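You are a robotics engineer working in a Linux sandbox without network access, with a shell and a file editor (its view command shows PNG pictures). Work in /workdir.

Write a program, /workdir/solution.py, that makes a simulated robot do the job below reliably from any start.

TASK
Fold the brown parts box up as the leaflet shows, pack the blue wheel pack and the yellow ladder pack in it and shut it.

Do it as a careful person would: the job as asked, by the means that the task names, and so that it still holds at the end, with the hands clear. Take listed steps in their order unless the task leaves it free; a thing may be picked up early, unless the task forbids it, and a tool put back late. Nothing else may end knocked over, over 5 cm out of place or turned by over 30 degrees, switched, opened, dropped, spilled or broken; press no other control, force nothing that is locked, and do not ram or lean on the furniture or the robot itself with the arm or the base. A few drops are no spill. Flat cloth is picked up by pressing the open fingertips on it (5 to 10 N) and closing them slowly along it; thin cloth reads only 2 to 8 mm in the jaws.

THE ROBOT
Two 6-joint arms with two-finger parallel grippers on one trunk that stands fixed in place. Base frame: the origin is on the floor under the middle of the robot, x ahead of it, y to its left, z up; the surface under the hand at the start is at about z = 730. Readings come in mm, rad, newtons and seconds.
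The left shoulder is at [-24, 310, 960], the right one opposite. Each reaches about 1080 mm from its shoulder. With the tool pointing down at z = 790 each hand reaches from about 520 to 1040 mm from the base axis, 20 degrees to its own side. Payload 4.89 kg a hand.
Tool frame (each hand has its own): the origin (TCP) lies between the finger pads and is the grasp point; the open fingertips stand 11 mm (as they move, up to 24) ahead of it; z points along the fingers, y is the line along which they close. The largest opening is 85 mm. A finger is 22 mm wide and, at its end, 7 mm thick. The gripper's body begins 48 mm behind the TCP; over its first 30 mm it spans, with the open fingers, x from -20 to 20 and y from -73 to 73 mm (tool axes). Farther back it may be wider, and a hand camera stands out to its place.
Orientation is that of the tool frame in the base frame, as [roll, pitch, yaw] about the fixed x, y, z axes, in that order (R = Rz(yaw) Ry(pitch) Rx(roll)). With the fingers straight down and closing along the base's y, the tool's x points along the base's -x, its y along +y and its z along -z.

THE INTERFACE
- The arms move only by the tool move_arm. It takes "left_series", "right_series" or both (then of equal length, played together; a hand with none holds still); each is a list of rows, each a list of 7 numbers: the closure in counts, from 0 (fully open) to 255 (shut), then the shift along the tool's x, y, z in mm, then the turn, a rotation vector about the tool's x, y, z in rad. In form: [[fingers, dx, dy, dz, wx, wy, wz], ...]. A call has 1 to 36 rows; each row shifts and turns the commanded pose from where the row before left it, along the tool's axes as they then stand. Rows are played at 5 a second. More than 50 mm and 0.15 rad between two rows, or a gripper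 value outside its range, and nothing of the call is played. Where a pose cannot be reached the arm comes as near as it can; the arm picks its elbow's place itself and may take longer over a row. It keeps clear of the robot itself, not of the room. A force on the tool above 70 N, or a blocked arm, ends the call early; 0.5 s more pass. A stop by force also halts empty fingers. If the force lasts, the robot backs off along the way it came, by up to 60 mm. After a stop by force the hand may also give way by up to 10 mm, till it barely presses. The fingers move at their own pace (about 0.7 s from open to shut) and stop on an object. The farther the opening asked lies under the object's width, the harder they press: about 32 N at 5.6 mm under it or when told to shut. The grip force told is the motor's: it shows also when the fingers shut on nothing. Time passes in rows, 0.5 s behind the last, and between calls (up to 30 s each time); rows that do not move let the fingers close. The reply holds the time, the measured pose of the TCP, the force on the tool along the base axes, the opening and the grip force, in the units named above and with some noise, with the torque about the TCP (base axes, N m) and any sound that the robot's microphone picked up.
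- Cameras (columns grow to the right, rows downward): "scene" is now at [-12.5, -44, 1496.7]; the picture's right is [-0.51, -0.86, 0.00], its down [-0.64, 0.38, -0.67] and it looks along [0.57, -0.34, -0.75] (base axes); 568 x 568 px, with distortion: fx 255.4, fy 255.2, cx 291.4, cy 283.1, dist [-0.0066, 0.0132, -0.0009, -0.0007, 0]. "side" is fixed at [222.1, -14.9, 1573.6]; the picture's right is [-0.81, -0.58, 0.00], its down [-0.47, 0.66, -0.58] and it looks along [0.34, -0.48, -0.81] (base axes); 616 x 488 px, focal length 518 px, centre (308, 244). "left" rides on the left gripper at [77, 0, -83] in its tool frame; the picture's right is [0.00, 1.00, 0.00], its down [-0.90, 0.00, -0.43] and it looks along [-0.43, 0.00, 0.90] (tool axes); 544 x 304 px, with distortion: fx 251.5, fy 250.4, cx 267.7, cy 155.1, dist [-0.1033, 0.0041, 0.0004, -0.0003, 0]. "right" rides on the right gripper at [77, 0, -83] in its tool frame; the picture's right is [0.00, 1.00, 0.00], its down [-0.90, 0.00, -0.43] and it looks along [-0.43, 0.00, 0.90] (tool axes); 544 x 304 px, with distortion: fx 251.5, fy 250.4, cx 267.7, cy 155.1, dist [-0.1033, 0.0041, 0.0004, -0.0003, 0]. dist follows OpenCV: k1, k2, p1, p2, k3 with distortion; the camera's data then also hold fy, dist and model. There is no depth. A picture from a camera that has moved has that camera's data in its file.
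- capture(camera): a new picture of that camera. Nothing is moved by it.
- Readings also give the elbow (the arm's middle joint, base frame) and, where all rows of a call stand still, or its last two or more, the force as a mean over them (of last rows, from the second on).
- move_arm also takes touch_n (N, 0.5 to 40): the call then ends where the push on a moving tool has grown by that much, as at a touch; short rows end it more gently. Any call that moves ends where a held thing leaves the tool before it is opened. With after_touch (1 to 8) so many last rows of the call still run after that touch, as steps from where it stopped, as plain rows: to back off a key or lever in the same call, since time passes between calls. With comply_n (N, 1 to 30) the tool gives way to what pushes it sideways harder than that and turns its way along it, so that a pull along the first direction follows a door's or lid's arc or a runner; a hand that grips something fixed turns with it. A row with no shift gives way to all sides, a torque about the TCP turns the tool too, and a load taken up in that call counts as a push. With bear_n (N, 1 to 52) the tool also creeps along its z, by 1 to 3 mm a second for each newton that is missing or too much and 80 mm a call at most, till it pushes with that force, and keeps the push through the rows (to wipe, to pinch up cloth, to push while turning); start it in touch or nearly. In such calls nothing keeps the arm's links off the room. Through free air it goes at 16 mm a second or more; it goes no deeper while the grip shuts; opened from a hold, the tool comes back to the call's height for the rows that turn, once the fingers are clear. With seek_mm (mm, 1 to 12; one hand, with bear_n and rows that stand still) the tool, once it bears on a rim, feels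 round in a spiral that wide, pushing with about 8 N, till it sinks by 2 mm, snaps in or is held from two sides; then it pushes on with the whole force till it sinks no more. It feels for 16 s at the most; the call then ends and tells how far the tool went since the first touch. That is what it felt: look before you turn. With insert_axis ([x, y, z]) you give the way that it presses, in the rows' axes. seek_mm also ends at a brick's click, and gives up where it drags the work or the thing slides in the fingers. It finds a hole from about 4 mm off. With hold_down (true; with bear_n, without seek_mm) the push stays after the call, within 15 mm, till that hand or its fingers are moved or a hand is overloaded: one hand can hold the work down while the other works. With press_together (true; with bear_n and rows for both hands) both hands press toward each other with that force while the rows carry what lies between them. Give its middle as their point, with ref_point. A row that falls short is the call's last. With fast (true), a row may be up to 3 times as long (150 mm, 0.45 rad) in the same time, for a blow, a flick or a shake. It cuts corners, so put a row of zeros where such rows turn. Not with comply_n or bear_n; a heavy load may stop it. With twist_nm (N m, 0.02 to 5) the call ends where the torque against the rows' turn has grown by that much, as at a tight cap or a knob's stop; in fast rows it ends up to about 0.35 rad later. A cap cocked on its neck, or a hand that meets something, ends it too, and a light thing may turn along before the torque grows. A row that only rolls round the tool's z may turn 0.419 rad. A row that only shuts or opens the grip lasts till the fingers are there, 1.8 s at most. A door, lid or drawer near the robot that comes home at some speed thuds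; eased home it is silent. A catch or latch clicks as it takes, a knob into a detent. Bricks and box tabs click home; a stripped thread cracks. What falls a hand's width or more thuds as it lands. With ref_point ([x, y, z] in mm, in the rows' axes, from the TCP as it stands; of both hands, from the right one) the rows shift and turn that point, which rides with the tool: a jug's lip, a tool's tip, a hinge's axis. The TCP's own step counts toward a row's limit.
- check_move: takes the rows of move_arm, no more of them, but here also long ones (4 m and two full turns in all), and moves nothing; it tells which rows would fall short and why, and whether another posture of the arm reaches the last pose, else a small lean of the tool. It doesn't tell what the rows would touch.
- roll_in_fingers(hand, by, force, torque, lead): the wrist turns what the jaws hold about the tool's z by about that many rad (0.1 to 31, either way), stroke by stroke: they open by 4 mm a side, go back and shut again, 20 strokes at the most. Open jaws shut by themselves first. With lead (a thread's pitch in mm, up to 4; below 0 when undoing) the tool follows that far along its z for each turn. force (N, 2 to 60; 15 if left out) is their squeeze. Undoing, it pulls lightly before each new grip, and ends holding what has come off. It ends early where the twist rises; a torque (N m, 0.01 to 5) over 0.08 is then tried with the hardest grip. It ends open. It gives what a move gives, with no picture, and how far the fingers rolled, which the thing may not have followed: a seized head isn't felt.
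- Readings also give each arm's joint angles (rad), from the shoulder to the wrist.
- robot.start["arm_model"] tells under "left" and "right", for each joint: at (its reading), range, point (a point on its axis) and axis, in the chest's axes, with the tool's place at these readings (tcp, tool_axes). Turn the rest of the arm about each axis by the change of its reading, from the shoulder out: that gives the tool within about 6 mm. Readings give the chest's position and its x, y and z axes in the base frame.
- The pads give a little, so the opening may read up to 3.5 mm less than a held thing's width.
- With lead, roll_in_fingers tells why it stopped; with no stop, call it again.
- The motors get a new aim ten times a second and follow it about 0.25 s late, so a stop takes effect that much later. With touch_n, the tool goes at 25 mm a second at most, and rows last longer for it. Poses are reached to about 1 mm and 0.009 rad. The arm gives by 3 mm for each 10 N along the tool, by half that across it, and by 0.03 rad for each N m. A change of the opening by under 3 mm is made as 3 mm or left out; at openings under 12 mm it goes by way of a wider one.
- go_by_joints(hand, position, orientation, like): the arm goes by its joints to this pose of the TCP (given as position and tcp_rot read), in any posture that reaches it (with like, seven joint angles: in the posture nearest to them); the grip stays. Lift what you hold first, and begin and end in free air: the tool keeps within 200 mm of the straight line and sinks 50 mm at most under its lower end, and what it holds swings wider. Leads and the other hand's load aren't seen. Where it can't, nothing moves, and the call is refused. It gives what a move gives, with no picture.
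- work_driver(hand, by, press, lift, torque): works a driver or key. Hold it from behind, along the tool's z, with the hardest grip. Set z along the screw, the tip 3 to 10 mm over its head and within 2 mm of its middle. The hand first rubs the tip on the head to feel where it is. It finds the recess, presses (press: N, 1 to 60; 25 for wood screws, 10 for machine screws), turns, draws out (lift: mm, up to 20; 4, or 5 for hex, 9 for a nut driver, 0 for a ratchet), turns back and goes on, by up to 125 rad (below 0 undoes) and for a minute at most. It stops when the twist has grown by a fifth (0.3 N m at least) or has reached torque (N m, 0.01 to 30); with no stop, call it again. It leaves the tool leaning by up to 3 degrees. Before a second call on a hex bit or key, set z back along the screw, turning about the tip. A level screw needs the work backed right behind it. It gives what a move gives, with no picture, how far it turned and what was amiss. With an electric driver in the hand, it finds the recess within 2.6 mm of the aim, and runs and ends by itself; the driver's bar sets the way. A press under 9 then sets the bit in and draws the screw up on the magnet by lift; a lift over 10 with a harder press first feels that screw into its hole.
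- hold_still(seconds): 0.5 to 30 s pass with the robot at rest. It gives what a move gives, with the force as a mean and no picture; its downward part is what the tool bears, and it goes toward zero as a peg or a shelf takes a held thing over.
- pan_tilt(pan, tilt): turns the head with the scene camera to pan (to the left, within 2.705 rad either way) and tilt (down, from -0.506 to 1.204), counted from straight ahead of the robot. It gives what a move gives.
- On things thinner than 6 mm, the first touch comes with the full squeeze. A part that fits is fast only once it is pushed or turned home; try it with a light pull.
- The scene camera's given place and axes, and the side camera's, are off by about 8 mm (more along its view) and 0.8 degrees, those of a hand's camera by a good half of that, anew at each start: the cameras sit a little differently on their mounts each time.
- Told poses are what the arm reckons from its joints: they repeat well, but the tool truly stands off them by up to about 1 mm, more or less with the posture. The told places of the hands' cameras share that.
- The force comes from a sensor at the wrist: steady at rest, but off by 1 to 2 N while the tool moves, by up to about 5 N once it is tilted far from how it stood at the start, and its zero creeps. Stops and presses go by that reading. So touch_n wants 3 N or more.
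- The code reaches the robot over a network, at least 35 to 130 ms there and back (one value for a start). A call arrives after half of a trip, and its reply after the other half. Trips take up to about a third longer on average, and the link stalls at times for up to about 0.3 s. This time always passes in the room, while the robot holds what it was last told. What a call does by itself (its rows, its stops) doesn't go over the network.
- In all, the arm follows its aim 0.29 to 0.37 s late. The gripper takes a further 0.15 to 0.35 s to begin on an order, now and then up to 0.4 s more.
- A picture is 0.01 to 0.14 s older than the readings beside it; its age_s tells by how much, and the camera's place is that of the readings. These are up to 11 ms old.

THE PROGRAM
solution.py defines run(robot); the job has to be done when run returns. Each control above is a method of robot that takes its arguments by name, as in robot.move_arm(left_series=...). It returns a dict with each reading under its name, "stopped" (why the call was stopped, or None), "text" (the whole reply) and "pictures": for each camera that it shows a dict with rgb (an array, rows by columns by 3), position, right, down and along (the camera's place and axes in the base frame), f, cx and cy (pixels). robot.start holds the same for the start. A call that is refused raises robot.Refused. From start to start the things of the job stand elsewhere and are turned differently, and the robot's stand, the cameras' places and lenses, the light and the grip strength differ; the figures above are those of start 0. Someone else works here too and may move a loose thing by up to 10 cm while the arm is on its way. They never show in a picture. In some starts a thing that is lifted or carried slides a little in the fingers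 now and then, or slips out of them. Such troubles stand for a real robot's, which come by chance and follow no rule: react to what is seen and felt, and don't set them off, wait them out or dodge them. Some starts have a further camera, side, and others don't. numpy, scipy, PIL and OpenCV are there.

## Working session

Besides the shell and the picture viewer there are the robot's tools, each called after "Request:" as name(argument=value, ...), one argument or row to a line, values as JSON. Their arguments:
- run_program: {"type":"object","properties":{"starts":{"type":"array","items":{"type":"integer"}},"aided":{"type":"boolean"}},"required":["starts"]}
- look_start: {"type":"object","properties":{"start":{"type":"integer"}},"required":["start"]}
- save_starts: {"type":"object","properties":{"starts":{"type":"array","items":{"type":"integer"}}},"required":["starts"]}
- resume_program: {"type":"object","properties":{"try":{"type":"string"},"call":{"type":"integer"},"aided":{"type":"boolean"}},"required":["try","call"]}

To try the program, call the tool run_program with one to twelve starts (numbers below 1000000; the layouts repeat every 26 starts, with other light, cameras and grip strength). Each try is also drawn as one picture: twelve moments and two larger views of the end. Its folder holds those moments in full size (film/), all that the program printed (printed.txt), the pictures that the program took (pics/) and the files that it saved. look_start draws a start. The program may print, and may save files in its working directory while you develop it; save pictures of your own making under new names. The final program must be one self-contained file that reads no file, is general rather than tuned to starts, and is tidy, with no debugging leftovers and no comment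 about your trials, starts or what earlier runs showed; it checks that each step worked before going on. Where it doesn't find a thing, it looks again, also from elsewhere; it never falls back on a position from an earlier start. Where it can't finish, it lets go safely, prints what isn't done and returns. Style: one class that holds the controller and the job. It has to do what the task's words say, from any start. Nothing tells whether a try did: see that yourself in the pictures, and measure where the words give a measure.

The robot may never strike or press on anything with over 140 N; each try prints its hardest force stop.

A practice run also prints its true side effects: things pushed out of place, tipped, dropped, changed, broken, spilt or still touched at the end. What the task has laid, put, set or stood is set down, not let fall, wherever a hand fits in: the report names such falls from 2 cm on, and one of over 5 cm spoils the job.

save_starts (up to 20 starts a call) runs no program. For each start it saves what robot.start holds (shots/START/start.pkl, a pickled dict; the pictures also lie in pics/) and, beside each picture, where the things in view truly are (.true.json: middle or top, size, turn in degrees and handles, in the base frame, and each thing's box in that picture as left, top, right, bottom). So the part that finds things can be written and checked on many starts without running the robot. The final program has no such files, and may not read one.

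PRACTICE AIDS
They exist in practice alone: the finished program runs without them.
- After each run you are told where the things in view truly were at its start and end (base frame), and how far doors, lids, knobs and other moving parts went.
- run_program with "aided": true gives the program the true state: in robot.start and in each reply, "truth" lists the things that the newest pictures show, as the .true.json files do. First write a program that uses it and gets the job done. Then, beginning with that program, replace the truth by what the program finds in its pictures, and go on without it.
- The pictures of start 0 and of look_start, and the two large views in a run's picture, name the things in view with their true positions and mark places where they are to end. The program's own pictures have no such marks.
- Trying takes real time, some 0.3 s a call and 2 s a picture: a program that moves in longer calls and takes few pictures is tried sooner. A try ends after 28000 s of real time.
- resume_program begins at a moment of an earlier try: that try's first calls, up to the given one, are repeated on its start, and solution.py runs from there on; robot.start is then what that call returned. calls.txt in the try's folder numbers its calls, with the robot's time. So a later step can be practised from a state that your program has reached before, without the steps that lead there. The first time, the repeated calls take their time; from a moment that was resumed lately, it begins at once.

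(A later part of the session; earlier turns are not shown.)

View /workdir/m.png

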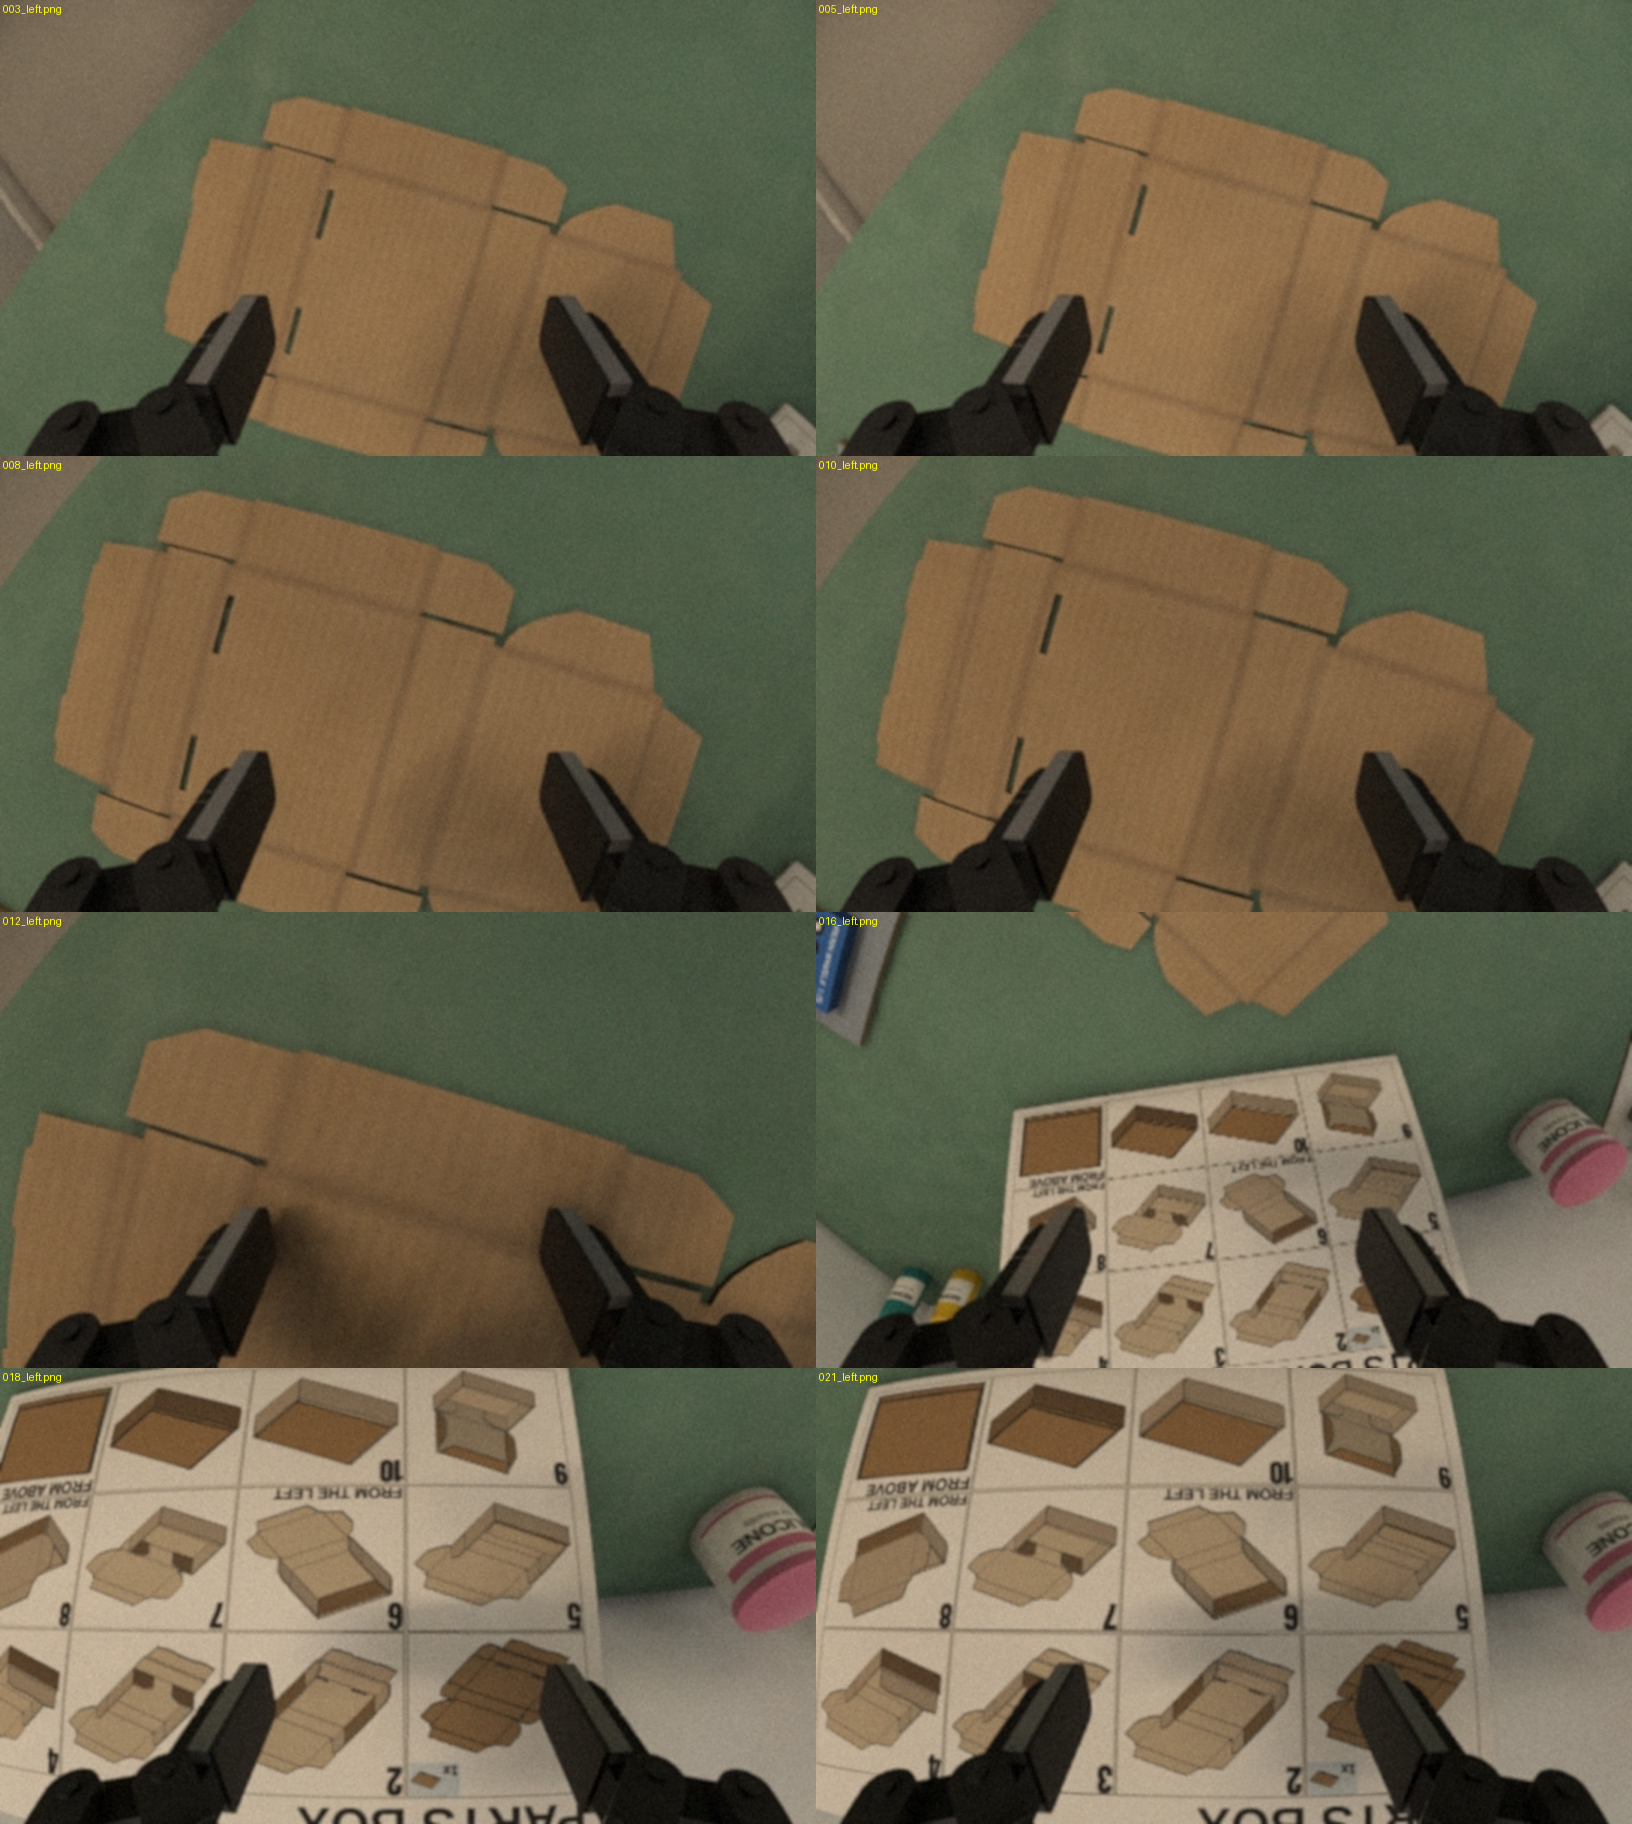

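```bash
cd /workdir; cat > dev.py <<'E'
import json,glob,pickle,numpy as np,cv2
from PIL import Image
def loadpic(f):
    d=json.load(open(f.replace('.png','.json')))
    d={k:(np.array(v,float) if isinstance(v,list) else v) for k,v in d.items()}
    d['rgb']=np.array(Image.open(f).convert('RGB')); return d
def project(p,P):
    d=np.asarray(P,float)-p['position']
    z=d@p['along']; x=d@p['right']/z; y=d@p['down']/z
    if 'dist' in p:
        k1,k2,p1,p2,k3=p['dist']; r2=x*x+y*y; g=1+k1*r2+k2*r2*r2+k3*r2**3
        x,y=x*g+2*p1*x*y+p2*(r2+2*x*x),y*g+p1*(r2+2*y*y)+2*p2*x*y
        x=np.where((r2>2.6)|(z<=0),1e3,x)
    return np.stack([p['cx']+p['f']*x,p['cy']+p.get('fy',p['f'])*y],-1)
def rect(p,c,yaw,xr,yr,s=3,z=733):
    u,v=np.meshgrid(np.arange(xr[0],xr[1],1/s),np.arange(yr[1],yr[0],-1/s))
    P=np.stack([c[0]+u*np.cos(yaw)-v*np.sin(yaw),c[1]+u*np.sin(yaw)+v*np.cos(yaw),u*0+z],-1)
    q=project(p,P).astype(np.float32)
    return cv2.remap(p['rgb'],q[...,0],q[...,1],cv2.INTER_CUBIC)
def truth(s):
    T={}
    for f in glob.glob(f'/workdir/shots/{s}/pics/*.true.json'):
        for t in json.load(open(f))['things']: T[t['name']]=t
    return T
E
python3 -c "
from dev import *
p=loadpic('runs/003_start6/pics/008_left.png')
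im=rect(p,(805,44),np.radians(-16),(-140,140),(-170,270),s=3.5)
im=np.ascontiguousarray(im)
for x in range(-140,140,20):
    cv2.line(im,(int((x+140)*3.5),0),(int((x+140)*3.5),1540),(255,255,255) if x==0 else (110,110,200),1); cv2.putText(im,str(x),(int((x+140)*3.5),12),0,.4,(255,255,0))
for y in range(-160,270,20):
    cv2.line(im,(0,int((270-y)*3.5)),(980,int((270-y)*3.5)),(255,255,255) if y==0 else (110,110,200),1); cv2.putText(im,str(y),(0,int((270-y)*3.5)),0,.4,(255,255,0))
Image.fromarray(im).save('m.png')
"
```

```text
(no output)
```

View /workdir/m.png

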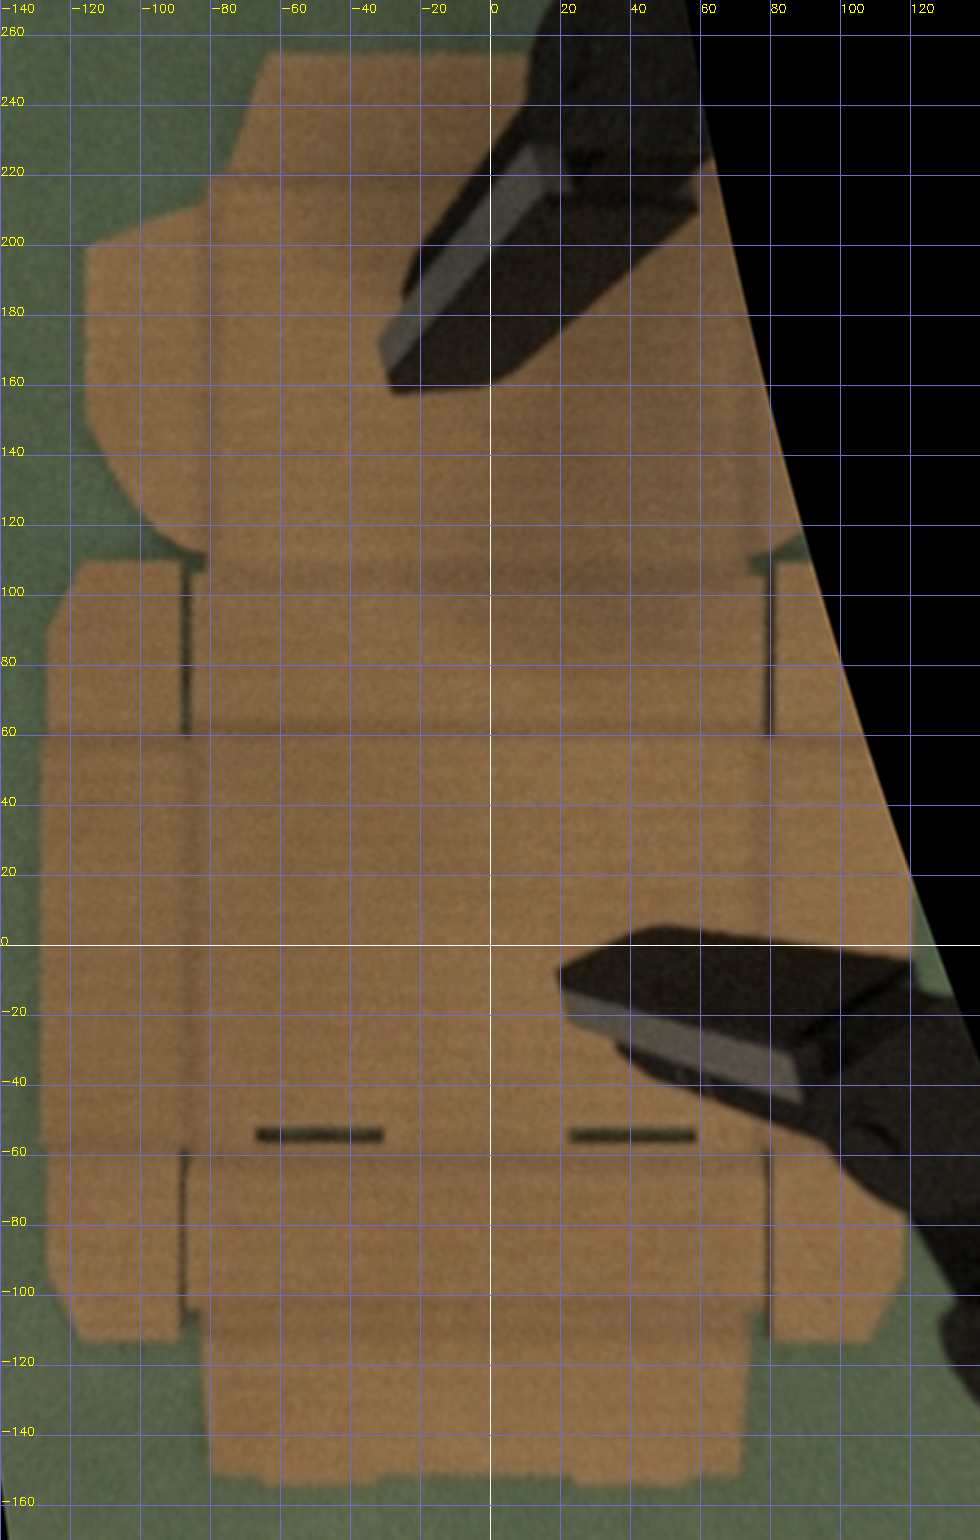

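```bash
cd /workdir; python3 -c "
from dev import *
W=np.zeros((5*380,6*340,3),np.uint8)
for s in range(26):
    p=loadpic(f'shots/{s}/pics/000_scene.png')
    im=np.ascontiguousarray(rect(p,(0,0),-np.pi/2,(-700,1000),(0,1500),s=0.2,z=730))
    im=cv2.convertScaleAbs(im,alpha=1.3)
    def px(x,y): return (int((-y+700)*.2),int((1500-x)*.2))
    for y in (420,-420):
        cv2.circle(im,px(60,y),3,(255,0,0),-1); cv2.circle(im,px(60,y),int(926*.2),(255,0,0),1); cv2.circle(im,px(60,y),int(780*.2),(255,255,0),1)
    cv2.putText(im,str(s),(3,15),0,.6,(255,255,255),2)
    W[(s//6)*300:(s//6)*300+300,(s%6)*340:(s%6)*340+340]=im
Image.fromarray(W[:1500]).save('m.png')
"
```

```text
(no output)
```

View /workdir/m.png

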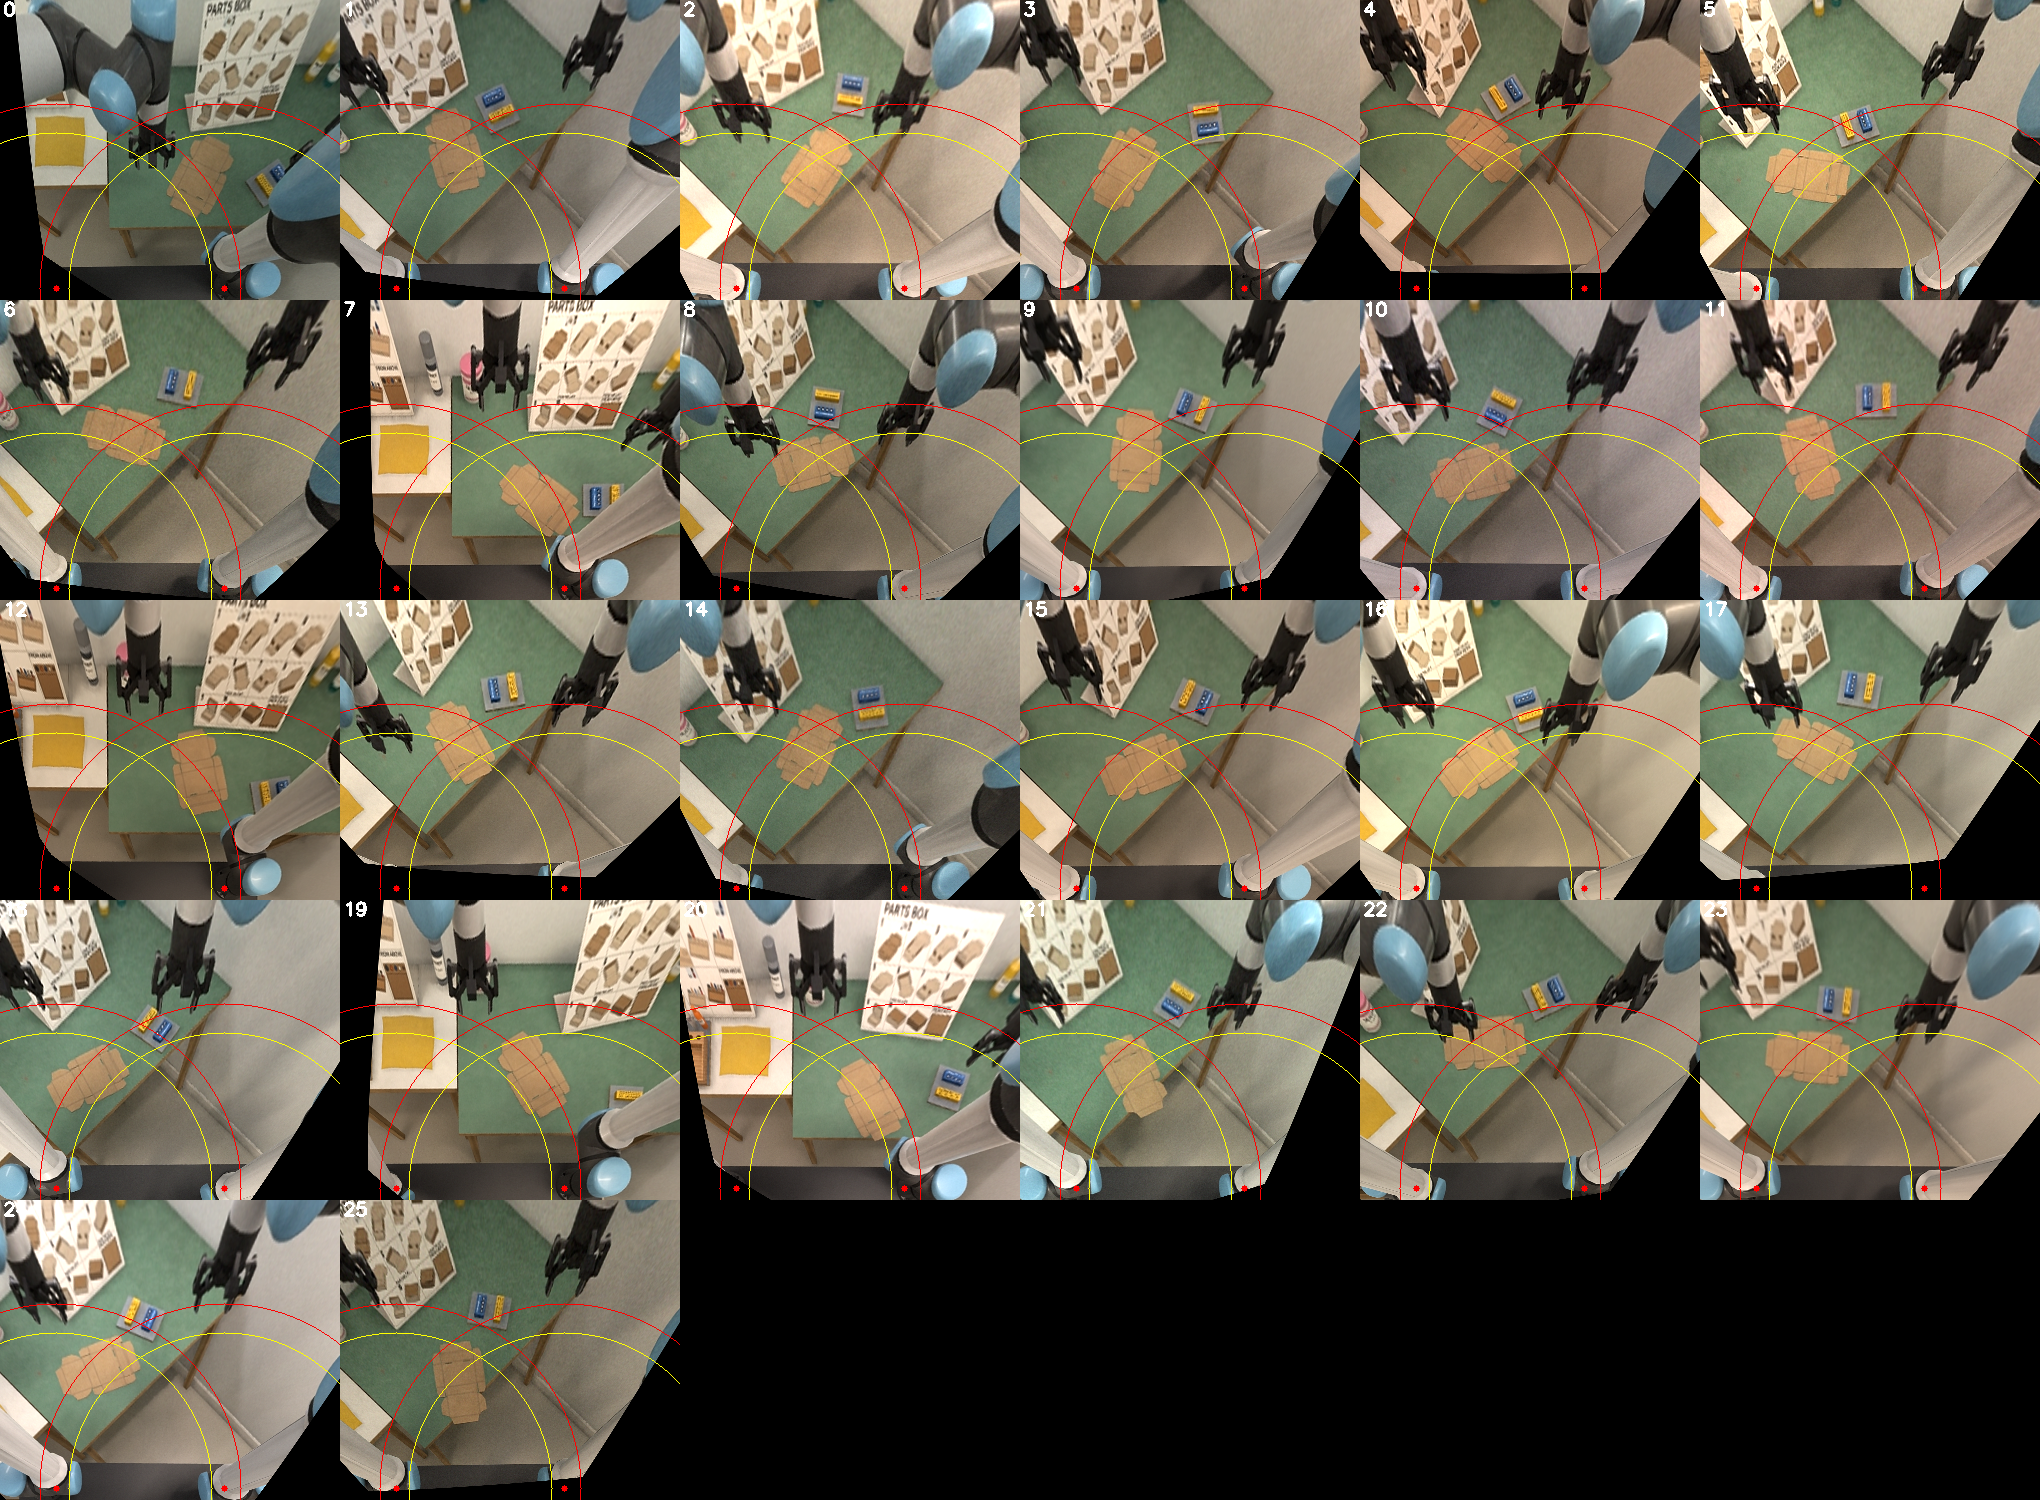

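```bash
cd /workdir; cat > lib.py <<'E'
import numpy as np, time
from scipy.spatial.transform import Rotation as Ro
np.set_printoptions(precision=1,suppress=True,linewidth=200)
TABLE=730.
def V(*a): return np.array(a,float)
def rot(axis,deg):
    a=np.array(axis,float); return Ro.from_rotvec(a/np.linalg.norm(a)*np.radians(deg)).as_matrix()
X,Y,Z=np.eye(3)
DOWN=np.diag([-1.,1,-1])
def tipz(w): return 11+ (np.sqrt(57.15**2-(37.6-(85-w)/2)**2)-43.04)*13/14.1
class Ctl:
    def __init__(s,robot):
        s.robot=robot; s.r=robot.start; s.cmd={}; s.g={}
        for h in ('left','right'):
            s.sync(h); s.g[h]=0 if s.r[h+'_width']>80 else 255
    def pose(s,h): return np.array(s.r[h+'_position'],float), Ro.from_euler('xyz',s.r[h+'_tcp_rot']).as_matrix()
    def sync(s,h): s.cmd[h]=s.pose(h)
    def F(s,h): return np.array(s.r[h+'_force'])
    def move(s,left=None,right=None,step=35,turn=.12,still=0,**kw):
        paths={h:p for h,p in (('left',left),('right',right)) if p is not None}
        paths={h:(p if isinstance(p,list) else [p]) for h,p in paths.items()}
        rows={h:[] for h in paths}
        for i in range(max(len(p) for p in paths.values())):
            n=1; seg={}
            for h,p in paths.items():
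                w=p[min(i,len(p)-1)]; p0,R0=s.cmd[h]
                p1=np.array(w[0],float); R1=w[1]; g1=w[2] if len(w)>2 else s.g[h]
                rv=Ro.from_matrix(R0.T@R1).as_rotvec()
                n=int(max(n,np.ceil(np.linalg.norm(p1-p0)/step),np.ceil(np.linalg.norm(rv)/turn)))
                seg[h]=(p0,R0,p1,R1,rv,g1)
            for h,(p0,R0,p1,R1,rv,g1) in seg.items():
                R=R0
                for k in range(n):
                    rows[h].append([float(g1)]+list(R.T@(p1-p0)/n)+list(rv/n)); R=R@Ro.from_rotvec(rv/n).as_matrix()
                s.cmd[h]=(p1,R1); s.g[h]=g1
        for h in rows: rows[h]+=[[float(s.g[h]),0,0,0,0,0,0]]*still
        N=len(next(iter(rows.values())))
        for i in range(0,N,36):
            s.r=s.robot.move_arm(**{h+'_series':rows[h][i:i+36] for h in rows},**kw)
            odd=[f'{k}: {v}' for k,v in s.r.items() if k not in KNOWN and not k.endswith(('_position','_tcp_rot','_force','_moment','_width','_joint angles','_elbow','z of'))]
            if s.r['stopped'] or odd: print('   !',s.r['t'],s.r['stopped'],odd)
            if s.r['stopped'] or any('reach' in o for o in odd):
                for h in rows: s.sync(h)
                return False
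        return True
    def shift(s,h,d,**kw):
        p,R=s.cmd[h]; return s.move(**{h:(p+np.array(d,float),R)},**kw)
    def angles(s):
        return {t['name'][16:]:t['now'] for t in s.r.get('truth',[]) if 'now' in t}
    def box(s):
        for t in s.r['truth']:
            if t['name']=='brown parts box': return t
    def say(s,tag,h=None):
        b=s.box()
        print(f"{s.r['t']:.1f} {tag}",*[f"{k[0]}: p{s.pose(k)[0]} e{s.pose(k)[0]-s.cmd[k][0]} F{s.F(k)} w{s.r[k+'_width']}" for k in ([h] if h else ('left','right'))],
              {''.join(w[0] for w in k.split()):v for k,v in s.angles().items() if abs(v)>.9}, b and (b['centre'],b['yaw'],b['tilt']))
    def snap(s,*cams):
        for c in cams: r=s.robot.capture(camera=c)
        if 'truth' in r: s.r['truth']=r['truth']
        return r['pictures'].get(cams[-1])
KNOWN={'stopped','text','t','chest position','chest axes','head pan, tilt','truth','pictures'}
E
cat > solution.py <<'E'
import sys; sys.path.insert(0,'/workdir')
from lib import *
def run(robot):
    c=Ctl(robot); b=c.box(); B=rot(Z,b['yaw']); O=V(*b['centre'][:2],730)
    W=lambda x,y,z:O+B@V(x,y,z)
    Rd=B@rot(Z,90)@DOWN      # fingers close along box x, camera toward the front
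    RL=Rd; RR=rot(B@Y,35)@Rd
    tip=lambda P,R,w=0:P-R@V(0,0,tipz(w))
    c.move(left=(V(650,330,950),DOWN,0),right=(V(650,-200,950),DOWN,0))
    c.snap('side','scene')
    for g in (20,40,60,80,100,120,140,160,180,200,220,240,255):
        c.move(left=(*c.cmd['left'],g),still=3); print(g,c.r['left_width'])
    c.move(left=(tip(W(-150,0,60),RL),RL,255),right=(tip(W(40,0,60),RR),RR,255))
    c.move(left=(tip(W(-150,0,8),RL),RL,255),right=(tip(W(40,0,15),RR),RR,255),still=2); c.say('above')
    c.shift('right',(0,0,-20),step=2,touch_n=5); c.say('touch','right'); print(c.r['text'])
    c.move(right=c.cmd['right'],still=2); c.say('still','right')
    for i in range(4):
        c.shift('right',(0,0,-1),still=2); c.say('press','right')
    c.shift('left',(0,0,-20),step=2,touch_n=3); c.say('touch','left')
    for i in range(5):
        c.shift('left',(0,0,.4),still=2); c.say('up','left')
        if abs(c.F('left')[2])<.6: break
    c.snap('side','left')
    c.shift('left',B@V(30,0,0),step=2,touch_n=4); c.say('edge')
    c.move(left=c.cmd['left'],still=2); c.say('still')
    for i in range(8):
        c.shift('left',B@V(.15*i,0,2),still=2); c.say('lift')
    c.snap('side','left')
    for i in range(8):
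        c.shift('left',B@V(4.3,0,1.5),still=2); c.say('push')
    c.snap('side','left')
    c.shift('left',B@V(-50,0,0),step=10,still=2); c.say('released')
    c.snap('side','left')
    c.r=robot.hold_still(seconds=10); c.say('later')
E
```

```text
(no output)
```

Request:
run_program(
  starts=[9],
  aided=true,
)

```text
start 9: the program ran to its end; ended at 81 s after 54 calls; force stops 0; side effects: spares box is still touched; picture: runs/004_start9/film.png
truly, at the start (base frame, mm): brown parts box middle [703.0, 110.0, 731.0], turned -96.0 degrees; blue wheel pack middle [961.0, -131.0, 747.0], turned -23.0 degrees; brown parts box inside top [705.0, 110.0, 733.0], turned -96.0 degrees; yellow ladder pack middle [927.0, -214.0, 747.0], turned -23.0 degrees; brown parts box left front ear middle [629.0, 222.0, 731.0], turned to -0.0 degrees (shut 90.0, open 0.0); brown parts box left side middle [714.0, 213.0, 731.0], turned to 0.0 degrees (shut 90.0, open 0.0); brown parts box left back ear middle [796.0, 204.0, 731.0], turned to 0.0 degrees (shut 90.0, open 0.0); brown parts box front wall middle [620.0, 119.0, 731.0], turned to -0.0 degrees (shut 90.0, open 0.0); brown parts box wall top middle [596.0, 122.0, 731.0], turned to -0.0 degrees (shut 90.0, open 0.0); brown parts box inner wall middle [571.0, 124.0, 731.0], turned to 0.0 degrees (shut 90.0, open 0.0); spares project board middle [944.0, -172.0, 734.0], turned -23.0 degrees; brown parts box right side middle [693.0, 8.0, 731.0], turned to 0.0 degrees (shut 90.0, open 0.0); brown parts box right back ear middle [775.0, 0.0, 731.0], turned to 0.0 degrees (shut 90.0, open 0.0); brown parts box back wall middle [786.0, 102.0, 731.0], turned to -0.0 degrees (shut 90.0, open 0.0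); brown parts box left lid wing middle [876.0, 186.0, 731.0], turned to 0.0 degrees (shut 90.0, open 0.0); brown parts box right front ear middle [608.0, 17.0, 731.0], turned to -0.0 degrees (shut 90.0, open 0.0)
truly, at the end (base frame, mm): brown parts box middle [703.0, 110.0, 731.0], turned -96.0 degrees; blue wheel pack middle [961.0, -131.0, 747.0], turned -23.0 degrees; brown parts box inside top [705.0, 110.0, 733.0], turned -96.0 degrees; yellow ladder pack middle [927.0, -214.0, 747.0], turned -23.0 degrees; brown parts box right side middle [693.0, 8.0, 732.0], turned to 0.0 degrees (shut 90.0, open 0.0); brown parts box left side middle [714.0, 213.0, 731.0], turned to -0.0 degrees (shut 90.0, open 0.0); brown parts box right back ear middle [775.0, 0.0, 732.0], turned to 0.0 degrees (shut 90.0, open 0.0); brown parts box right front ear middle [608.0, 17.0, 732.0], turned to -0.0 degrees (shut 90.0, open 0.0); brown parts box front wall middle [620.0, 119.0, 732.0], turned to 0.0 degrees (shut 90.0, open 0.0); brown parts box back wall middle [786.0, 102.0, 731.0], turned to 0.0 degrees (shut 90.0, open 0.0); brown parts box left back ear middle [796.0, 204.0, 732.0], turned to 0.1 degrees (shut 90.0, open 0.0); brown parts box left front ear middle [629.0, 222.0, 732.0], turned to 0.0 degrees (shut 90.0, open 0.0); brown parts box wall top middle [596.0, 122.0, 732.0], turned to -0.0 degrees (shut 90.0, open 0.0); brown parts box inner wall middle [571.0, 124.0, 732.0], turned to -0.0 degrees (shut 90.0, open 0.0); brown parts box right lid wing middle [857.0, 1.0, 732.0], turned to 0.0 degrees (shut 90.0, open 0.0); brown parts box lid middle [864.0, 94.0, 732.0], turned to -0.0 degrees (shut 90.0, open 0.0)
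truly, parts that move: brown parts box left front ear turns from 90 (shut) to 0 (open) degrees: -0 at the start, -0 to -0 on the way, 0 at the end; brown parts box left side turns from 90 (shut) to 0 (open) degrees: 0 at the start, 0 to 0 on the way, -0 at the end; brown parts box left back ear turns from 90 (shut) to 0 (open) degrees: 0 at the start, 0 to 0.1 on the way, 0.1 at the end; brown parts box front wall turns from 90 (shut) to 0 (open) degrees: -0 at the start, -0 to -0 on the way, 0 at the end; brown parts box wall top turns from 90 (shut) to 0 (open) degrees: -0 at the start, -0 to -0 on the way, -0 at the end; brown parts box inner wall turns from 90 (shut) to 0 (open) degrees: 0 at the start, 0 to 0 on the way, -0 at the end; brown parts box right side turns from 90 (shut) to 0 (open) degrees: 0 at the start, 0 to 0 on the way, 0 at the end; brown parts box right back ear turns from 90 (shut) to 0 (open) degrees: 0 at the start, 0 to 0 on the way, 0 at the end
.2  0.2] w0.0 r: p[697.5  56.3 754.4] e[-0.2 -0.2  3.7] F[ 1.8 -0.1 -0.5] w0.0 {} ([703.0, 110.0, 732.0], -96.0, 0)
   ! 60.1 None ['left_mean force: [-0.04, -0.69, 0.45]', 'right_mean force: [1.87, -0.1, -0.59]']
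60.1 push l: p[714.9 226.  773.2] e[ 0.6  1.3 -2.3] F[ 0.  -0.5  0.4] w0.0 r: p[697.5  56.3 754.4] e[-0.2 -0.2  3.7] F[ 2.  -0.2 -0.4] w0.0 {} ([703.0, 110.0, 732.0], -96.0, 0)
   ! 61.4 None ['left_mean force: [-0.29, -0.62, 0.23]', 'right_mean force: [1.84, -0.09, -0.65]']
61.4 push l: p[714.6 221.1 774.8] e[ 0.8  0.7 -2.2] F[-0.6 -0.4  0.2] w0.0 r: p[697.5  56.3 754.4] e[-0.2 -0.2  3.7] F[ 1.9 -0.1 -0.6] w0.0 {} ([703.0, 110.0, 732.0], -96.0, 0)
   ! 62.8 None ['left_mean force: [0.13, -0.59, 0.35]', 'right_mean force: [1.9, -0.05, -0.64]']
62.8 push l: p[713.5 217.  775.8] e[ 0.1  0.9 -2.7] F[ 0.1 -0.5  0.4] w0.0 r: p[697.5  56.3 754.4] e[-0.2 -0.2  3.7] F[ 1.9 -0.2 -0.8] w0.0 {} ([703.0, 110.0, 732.0], -96.0, 0)
   ! 64.1 None ['left_mean force: [-0.15, -0.54, 0.43]', 'right_mean force: [1.9, -0.08, -0.59]']
64.1 push l: p[713.2 213.  777.9] e[ 0.3  1.2 -2.1] F[-0.3 -0.6  0.6] w0.0 r: p[697.5  56.3 754.4] e[-0.2 -0.2  3.7] F[ 1.7  0.  -0.5] w0.0 {} ([703.0, 110.0, 732.0], -96.0, 0)
   ! 65.4 None ['left_mean force: [-0.57, -0.72, 0.38]', 'right_mean force: [1.87, -0.1, -0.57]']
65.4 push l: p[713.  208.8 778.7] e[ 0.5  1.2 -2.8] F[-0.7 -0.6  0.1] w0.0 r: p[697.5  56.3 754.4] e[-0.2 -0.2  3.7] F[ 2.1 -0.3 -0.9] w0.0 {} ([703.0, 110.0, 732.0], -96.0, 0)
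   ! 66.8 None ['left_mean force: [-0.39, -0.7, 0.21]', 'right_mean force: [1.87, -0.17, -0.55]']
66.8 push l: p[712.  204.  780.7] e[-0.   0.7 -2.3] F[-0.4 -0.5  0.1] w0.0 r: p[697.5  56.3 754.4] e[-0.2 -0.2  3.7] F[ 1.9 -0.1 -0.2] w0.0 {} ([703.0, 110.0, 732.0], -96.0, 0)
   ! 68.1 None ['left_mean force: [-0.18, -0.38, -0.01]', 'right_mean force: [1.86, -0.07, -0.58]']
68.1 push l: p[711.9 199.8 781.8] e[ 0.3  0.8 -2.7] F[-0.3 -0.2 -0.3] w0.0 r: p[697.5  56.3 754.4] e[-0.2 -0.2  3.7] F[ 1.7 -0.1 -0.4] w0.0 {} ([703.0, 110.0, 732.0], -96.0, 0)
   ! 70.6 None ['left_mean force: [0.08, -0.65, 0.15]', 'right_mean force: [1.82, -0.38, -0.53]']
70.6 released l: p[716.5 249.8 781.5] e[-0.3  1.1 -3. ] F[ 0.2 -0.9  0.3] w0.0 r: p[697.5  56.3 754.4] e[-0.2 -0.2  3.7] F[ 1.9 -0.2 -0.5] w0.0 {} ([703.0, 110.0, 732.0], -96.0, 0)
81.3 later l: p[716.4 249.7 781.5] e[-0.4  1.  -3. ] F[ 0.3 -1.   0.1] w0.0 r: p[697.5  56.3 754.4] e[-0.2 -0.2  3.7] F[ 2.2 -0.3 -0.4] w0.0 {} ([703.0, 110.0, 731.0], -96.0, 0)
```

```bash
cd /workdir; grep -v "None \['\(left\|right\)_mean" runs/004_start9/printed.txt | cut -c1-220 | head -75
```

```text
20 78.5
40 72.4
60 65.2
80 58.3
100 52.6
120 45.4
140 38.5
160 32.4
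180 25.2
200 18.4
220 11.2
240 4.3
255 0.0
29.8 above l: p[718.1 259.  761.8] e[-0.6 -0.2 -0. ] F[-0.2 -0.1  0.5] w0.0 r: p[697.4  56.5 764.5] e[ 0.  -0.1 -0. ] F[ 1.8  0.2 -1.3] w0.0 {} ([703.0, 110.0, 731.0], -96.0, 0)
   ! 32.1 stopped in row 9 (right hand): the force on the tool changed by as much as was asked; the commanded pose now lies on the row's line, as far along as the tool got ["stopped in row 9 (right hand): the force on th
32.1 touch r: p[697.7  56.5 754.7] e[0. 0. 0.] F[ 2.3  0.7 -0.3] w0.0 {} ([703.0, 111.0, 731.0], -96.0, 0)
t: 32.1
left_position: [718.1, 259.0, 762.0]
left_tcp_rot: [-3.141, 0.002, 3.039]
left_force: [-0.3, -0.2, 0.5]
left_moment: [0.04, -0.03, 0.02]
left_width: 0.0
left_grasp_force: 23.7
left_joint angles: [0.04, 0.728, 0.0, 1.614, 2.346, 1.571, -0.061]
left_elbow: [342.0, 401.1, 1277.0]
right_position: [697.7, 56.5, 754.7]
right_tcp_rot: [2.529, -0.002, 3.035]
right_force: [2.3, 0.7, -0.3]
right_moment: [0.09, 0.28, 0.2]
right_width: 0.0
right_grasp_force: 17.4
right_joint angles: [0.307, 0.922, 0.0, 1.491, 2.684, 1.016, 0.492]
right_elbow: [380.0, -311.1, 1217.2]
right joints allow a turn about the tool's z of: [2.443, -3.491]
chest position: [0.1, 0.1, 960.1]
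chest axes: [[1.0, 0.0, 0.0], [0.0, 1.0, 0.0], [0.0, 0.0, 1.0]]
head pan, tilt: [0.182, 0.717]
stopped in row 9 (right hand): the force on the tool changed by as much as was asked; the commanded pose now lies on the row's line, as far along as the tool got
33.4 still r: p[697.7  56.5 754.7] e[0. 0. 0.] F[2.3 0.4 0.1] w0.0 {} ([703.0, 111.0, 731.0], -96.0, 0)
34.8 press r: p[697.7  56.5 754.5] e[0.  0.  0.8] F[1.8 0.5 1.5] w0.0 {} ([703.0, 111.0, 731.0], -96.0, 0)
36.1 press r: p[697.7  56.5 754.3] e[0.  0.  1.6] F[1.5 0.4 3.6] w0.0 {} ([703.0, 111.0, 731.0], -96.0, 0)
37.4 press r: p[697.9  56.4 753.7] e[ 0.2 -0.1  2. ] F[0.7 0.1 5.5] w0.0 {} ([703.0, 111.0, 731.0], -96.0, 0)
38.8 press r: p[697.9  56.3 753.5] e[ 0.2 -0.2  2.8] F[ 0.4 -0.1  7.4] w0.0 {} ([703.0, 111.0, 731.0], -96.0, 0)
   ! 40.6 stopped in row 7 (left hand): the force on the tool changed by as much as was asked; the commanded pose now lies on the row's line, as far along as the tool got ["stopped in row 7 (left hand): the force on the 
40.6 touch l: p[718.  259.  753.9] e[0. 0. 0.] F[-0.5 -0.6  1.1] w0.0 {} ([703.0, 111.0, 731.0], -96.0, 0)
42.0 up l: p[718. 259. 754.] e[ 0.   0.  -0.3] F[-0.8 -0.5  0.5] w0.0 {} ([703.0, 111.0, 731.0], -96.0, 0)
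   ! 45.2 stopped in row 13 (left hand): the force on the tool changed by as much as was asked; the commanded pose now lies on the row's line, as far along as the tool got ["stopped in row 13 (left hand): the force on th
45.2 edge l: p[715.6 237.4 756.5] e[0. 0. 0.] F[ 0.2 -2.9  3.8] w0.0 r: p[697.4  56.2 754.3] e[-0.3 -0.3  3.6] F[ 2.2  0.3 -0.2] w0.0 {} ([703.0, 110.0, 731.0], -96.0, 0)
46.6 still l: p[715.6 237.7 756.4] e[ 0.   0.3 -0.1] F[-0.4 -2.1  3.9] w0.0 r: p[697.4  56.3 754.4] e[-0.3 -0.2  3.7] F[ 2.  -0.4 -0.6] w0.0 {} ([703.0, 110.0, 731.0], -96.0, 0)
47.9 lift l: p[715.7 238.5 756.6] e[ 0.1  1.1 -1.9] F[ 0.1 -1.1  0.7] w0.0 r: p[697.4  56.4 754.4] e[-0.3 -0.1  3.7] F[ 1.5  0.  -0.5] w0.0 {} ([703.0, 110.0, 732.0], -96.0, 0)
49.3 lift l: p[715.7 238.6 757.9] e[ 0.1  1.3 -2.6] F[ 0.2 -0.5  0. ] w0.0 r: p[697.4  56.4 754.4] e[-0.3 -0.1  3.7] F[ 1.7 -0.1 -0.4] w0.0 {} ([703.0, 110.0, 732.0], -96.0, 0)
50.6 lift l: p[715.6 238.8 759.7] e[ 0.   1.8 -2.8] F[ 0.  -0.5  0. ] w0.0 r: p[697.5  56.3 754.4] e[-0.2 -0.2  3.7] F[ 1.8  0.1 -0.6] w0.0 {} ([703.0, 110.0, 732.0], -96.0, 0)
51.9 lift l: p[715.9 237.6 761.7] e[ 0.4  1.1 -2.8] F[-0.2 -0.9 -0.4] w0.0 r: p[697.5  56.4 754.4] e[-0.2 -0.1  3.7] F[ 1.6  0.2 -0.1] w0.0 {} ([703.0, 110.0, 732.0], -96.0, 0)
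53.3 lift l: p[715.7 237.7 763.7] e[ 0.3  1.8 -2.8] F[-0.1 -0.8 -0.1] w0.0 r: p[697.5  56.3 754.4] e[-0.2 -0.2  3.7] F[ 1.8 -0.3 -0.6] w0.0 {} ([703.0, 110.0, 732.0], -96.0, 0)
54.6 lift l: p[716.1 236.4 766.1] e[ 0.7  1.2 -2.4] F[-0.4 -0.7 -0.2] w0.0 r: p[697.5  56.3 754.4] e[-0.2 -0.2  3.7] F[ 1.7 -0.4 -0.6] w0.0 {} ([703.0, 110.0, 732.0], -96.0, 0)
56.0 lift l: p[715.1 235.4 767.9] e[-0.2  1.1 -2.6] F[-0.3 -0.6 -0.1] w0.0 r: p[697.5  56.3 754.4] e[-0.2 -0.2  3.7] F[ 2.  -0.2 -0.6] w0.0 {} ([703.0, 110.0, 732.0], -96.0, 0)
57.3 lift l: p[715.3 234.5 770.1] e[ 0.1  1.3 -2.4] F[ 0.  -0.4 -0.3] w0.0 r: p[697.5  56.3 754.4] e[-0.2 -0.2  3.7] F[ 1.9 -0.1 -0.7] w0.0 {} ([703.0, 110.0, 732.0], -96.0, 0)
58.7 push l: p[715.1 230.2 771. ] e[ 0.4  1.3 -3. ] F[ 0.1 -0.2  0.2] w0.0 r: p[697.5  56.3 754.4] e[-0.2 -0.2  3.7] F[ 1.8 -0.1 -0.5] w0.0 {} ([703.0, 110.0, 732.0], -96.0, 0)
60.1 push l: p[714.9 226.  773.2] e[ 0.6  1.3 -2.3] F[ 0.  -0.5  0.4] w0.0 r: p[697.5  56.3 754.4] e[-0.2 -0.2  3.7] F[ 2.  -0.2 -0.4] w0.0 {} ([703.0, 110.0, 732.0], -96.0, 0)
61.4 push l: p[714.6 221.1 774.8] e[ 0.8  0.7 -2.2] F[-0.6 -0.4  0.2] w0.0 r: p[697.5  56.3 754.4] e[-0.2 -0.2  3.7] F[ 1.9 -0.1 -0.6] w0.0 {} ([703.0, 110.0, 732.0], -96.0, 0)
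62.8 push l: p[713.5 217.  775.8] e[ 0.1  0.9 -2.7] F[ 0.1 -0.5  0.4] w0.0 r: p[697.5  56.3 754.4] e[-0.2 -0.2  3.7] F[ 1.9 -0.2 -0.8] w0.0 {} ([703.0, 110.0, 732.0], -96.0, 0)
64.1 push l: p[713.2 213.  777.9] e[ 0.3  1.2 -2.1] F[-0.3 -0.6  0.6] w0.0 r: p[697.5  56.3 754.4] e[-0.2 -0.2  3.7] F[ 1.7  0.  -0.5] w0.0 {} ([703.0, 110.0, 732.0], -96.0, 0)
65.4 push l: p[713.  208.8 778.7] e[ 0.5  1.2 -2.8] F[-0.7 -0.6  0.1] w0.0 r: p[697.5  56.3 754.4] e[-0.2 -0.2  3.7] F[ 2.1 -0.3 -0.9] w0.0 {} ([703.0, 110.0, 732.0], -96.0, 0)
66.8 push l: p[712.  204.  780.7] e[-0.   0.7 -2.3] F[-0.4 -0.5  0.1] w0.0 r: p[697.5  56.3 754.4] e[-0.2 -0.2  3.7] F[ 1.9 -0.1 -0.2] w0.0 {} ([703.0, 110.0, 732.0], -96.0, 0)
68.1 push l: p[711.9 199.8 781.8] e[ 0.3  0.8 -2.7] F[-0.3 -0.2 -0.3] w0.0 r: p[697.5  56.3 754.4] e[-0.2 -0.2  3.7] F[ 1.7 -0.1 -0.4] w0.0 {} ([703.0, 110.0, 732.0], -96.0, 0)
70.6 released l: p[716.5 249.8 781.5] e[-0.3  1.1 -3. ] F[ 0.2 -0.9  0.3] w0.0 r: p[697.5  56.3 754.4] e[-0.2 -0.2  3.7] F[ 1.9 -0.2 -0.5] w0.0 {} ([703.0, 110.0, 732.0], -96.0, 0)
81.3 later l: p[716.4 249.7 781.5] e[-0.4  1.  -3. ] F[ 0.3 -1.   0.1] w0.0 r: p[697.5  56.3 754.4] e[-0.2 -0.2  3.7] F[ 2.2 -0.3 -0.4] w0.0 {} ([703.0, 110.0, 731.0], -96.0, 0)
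```

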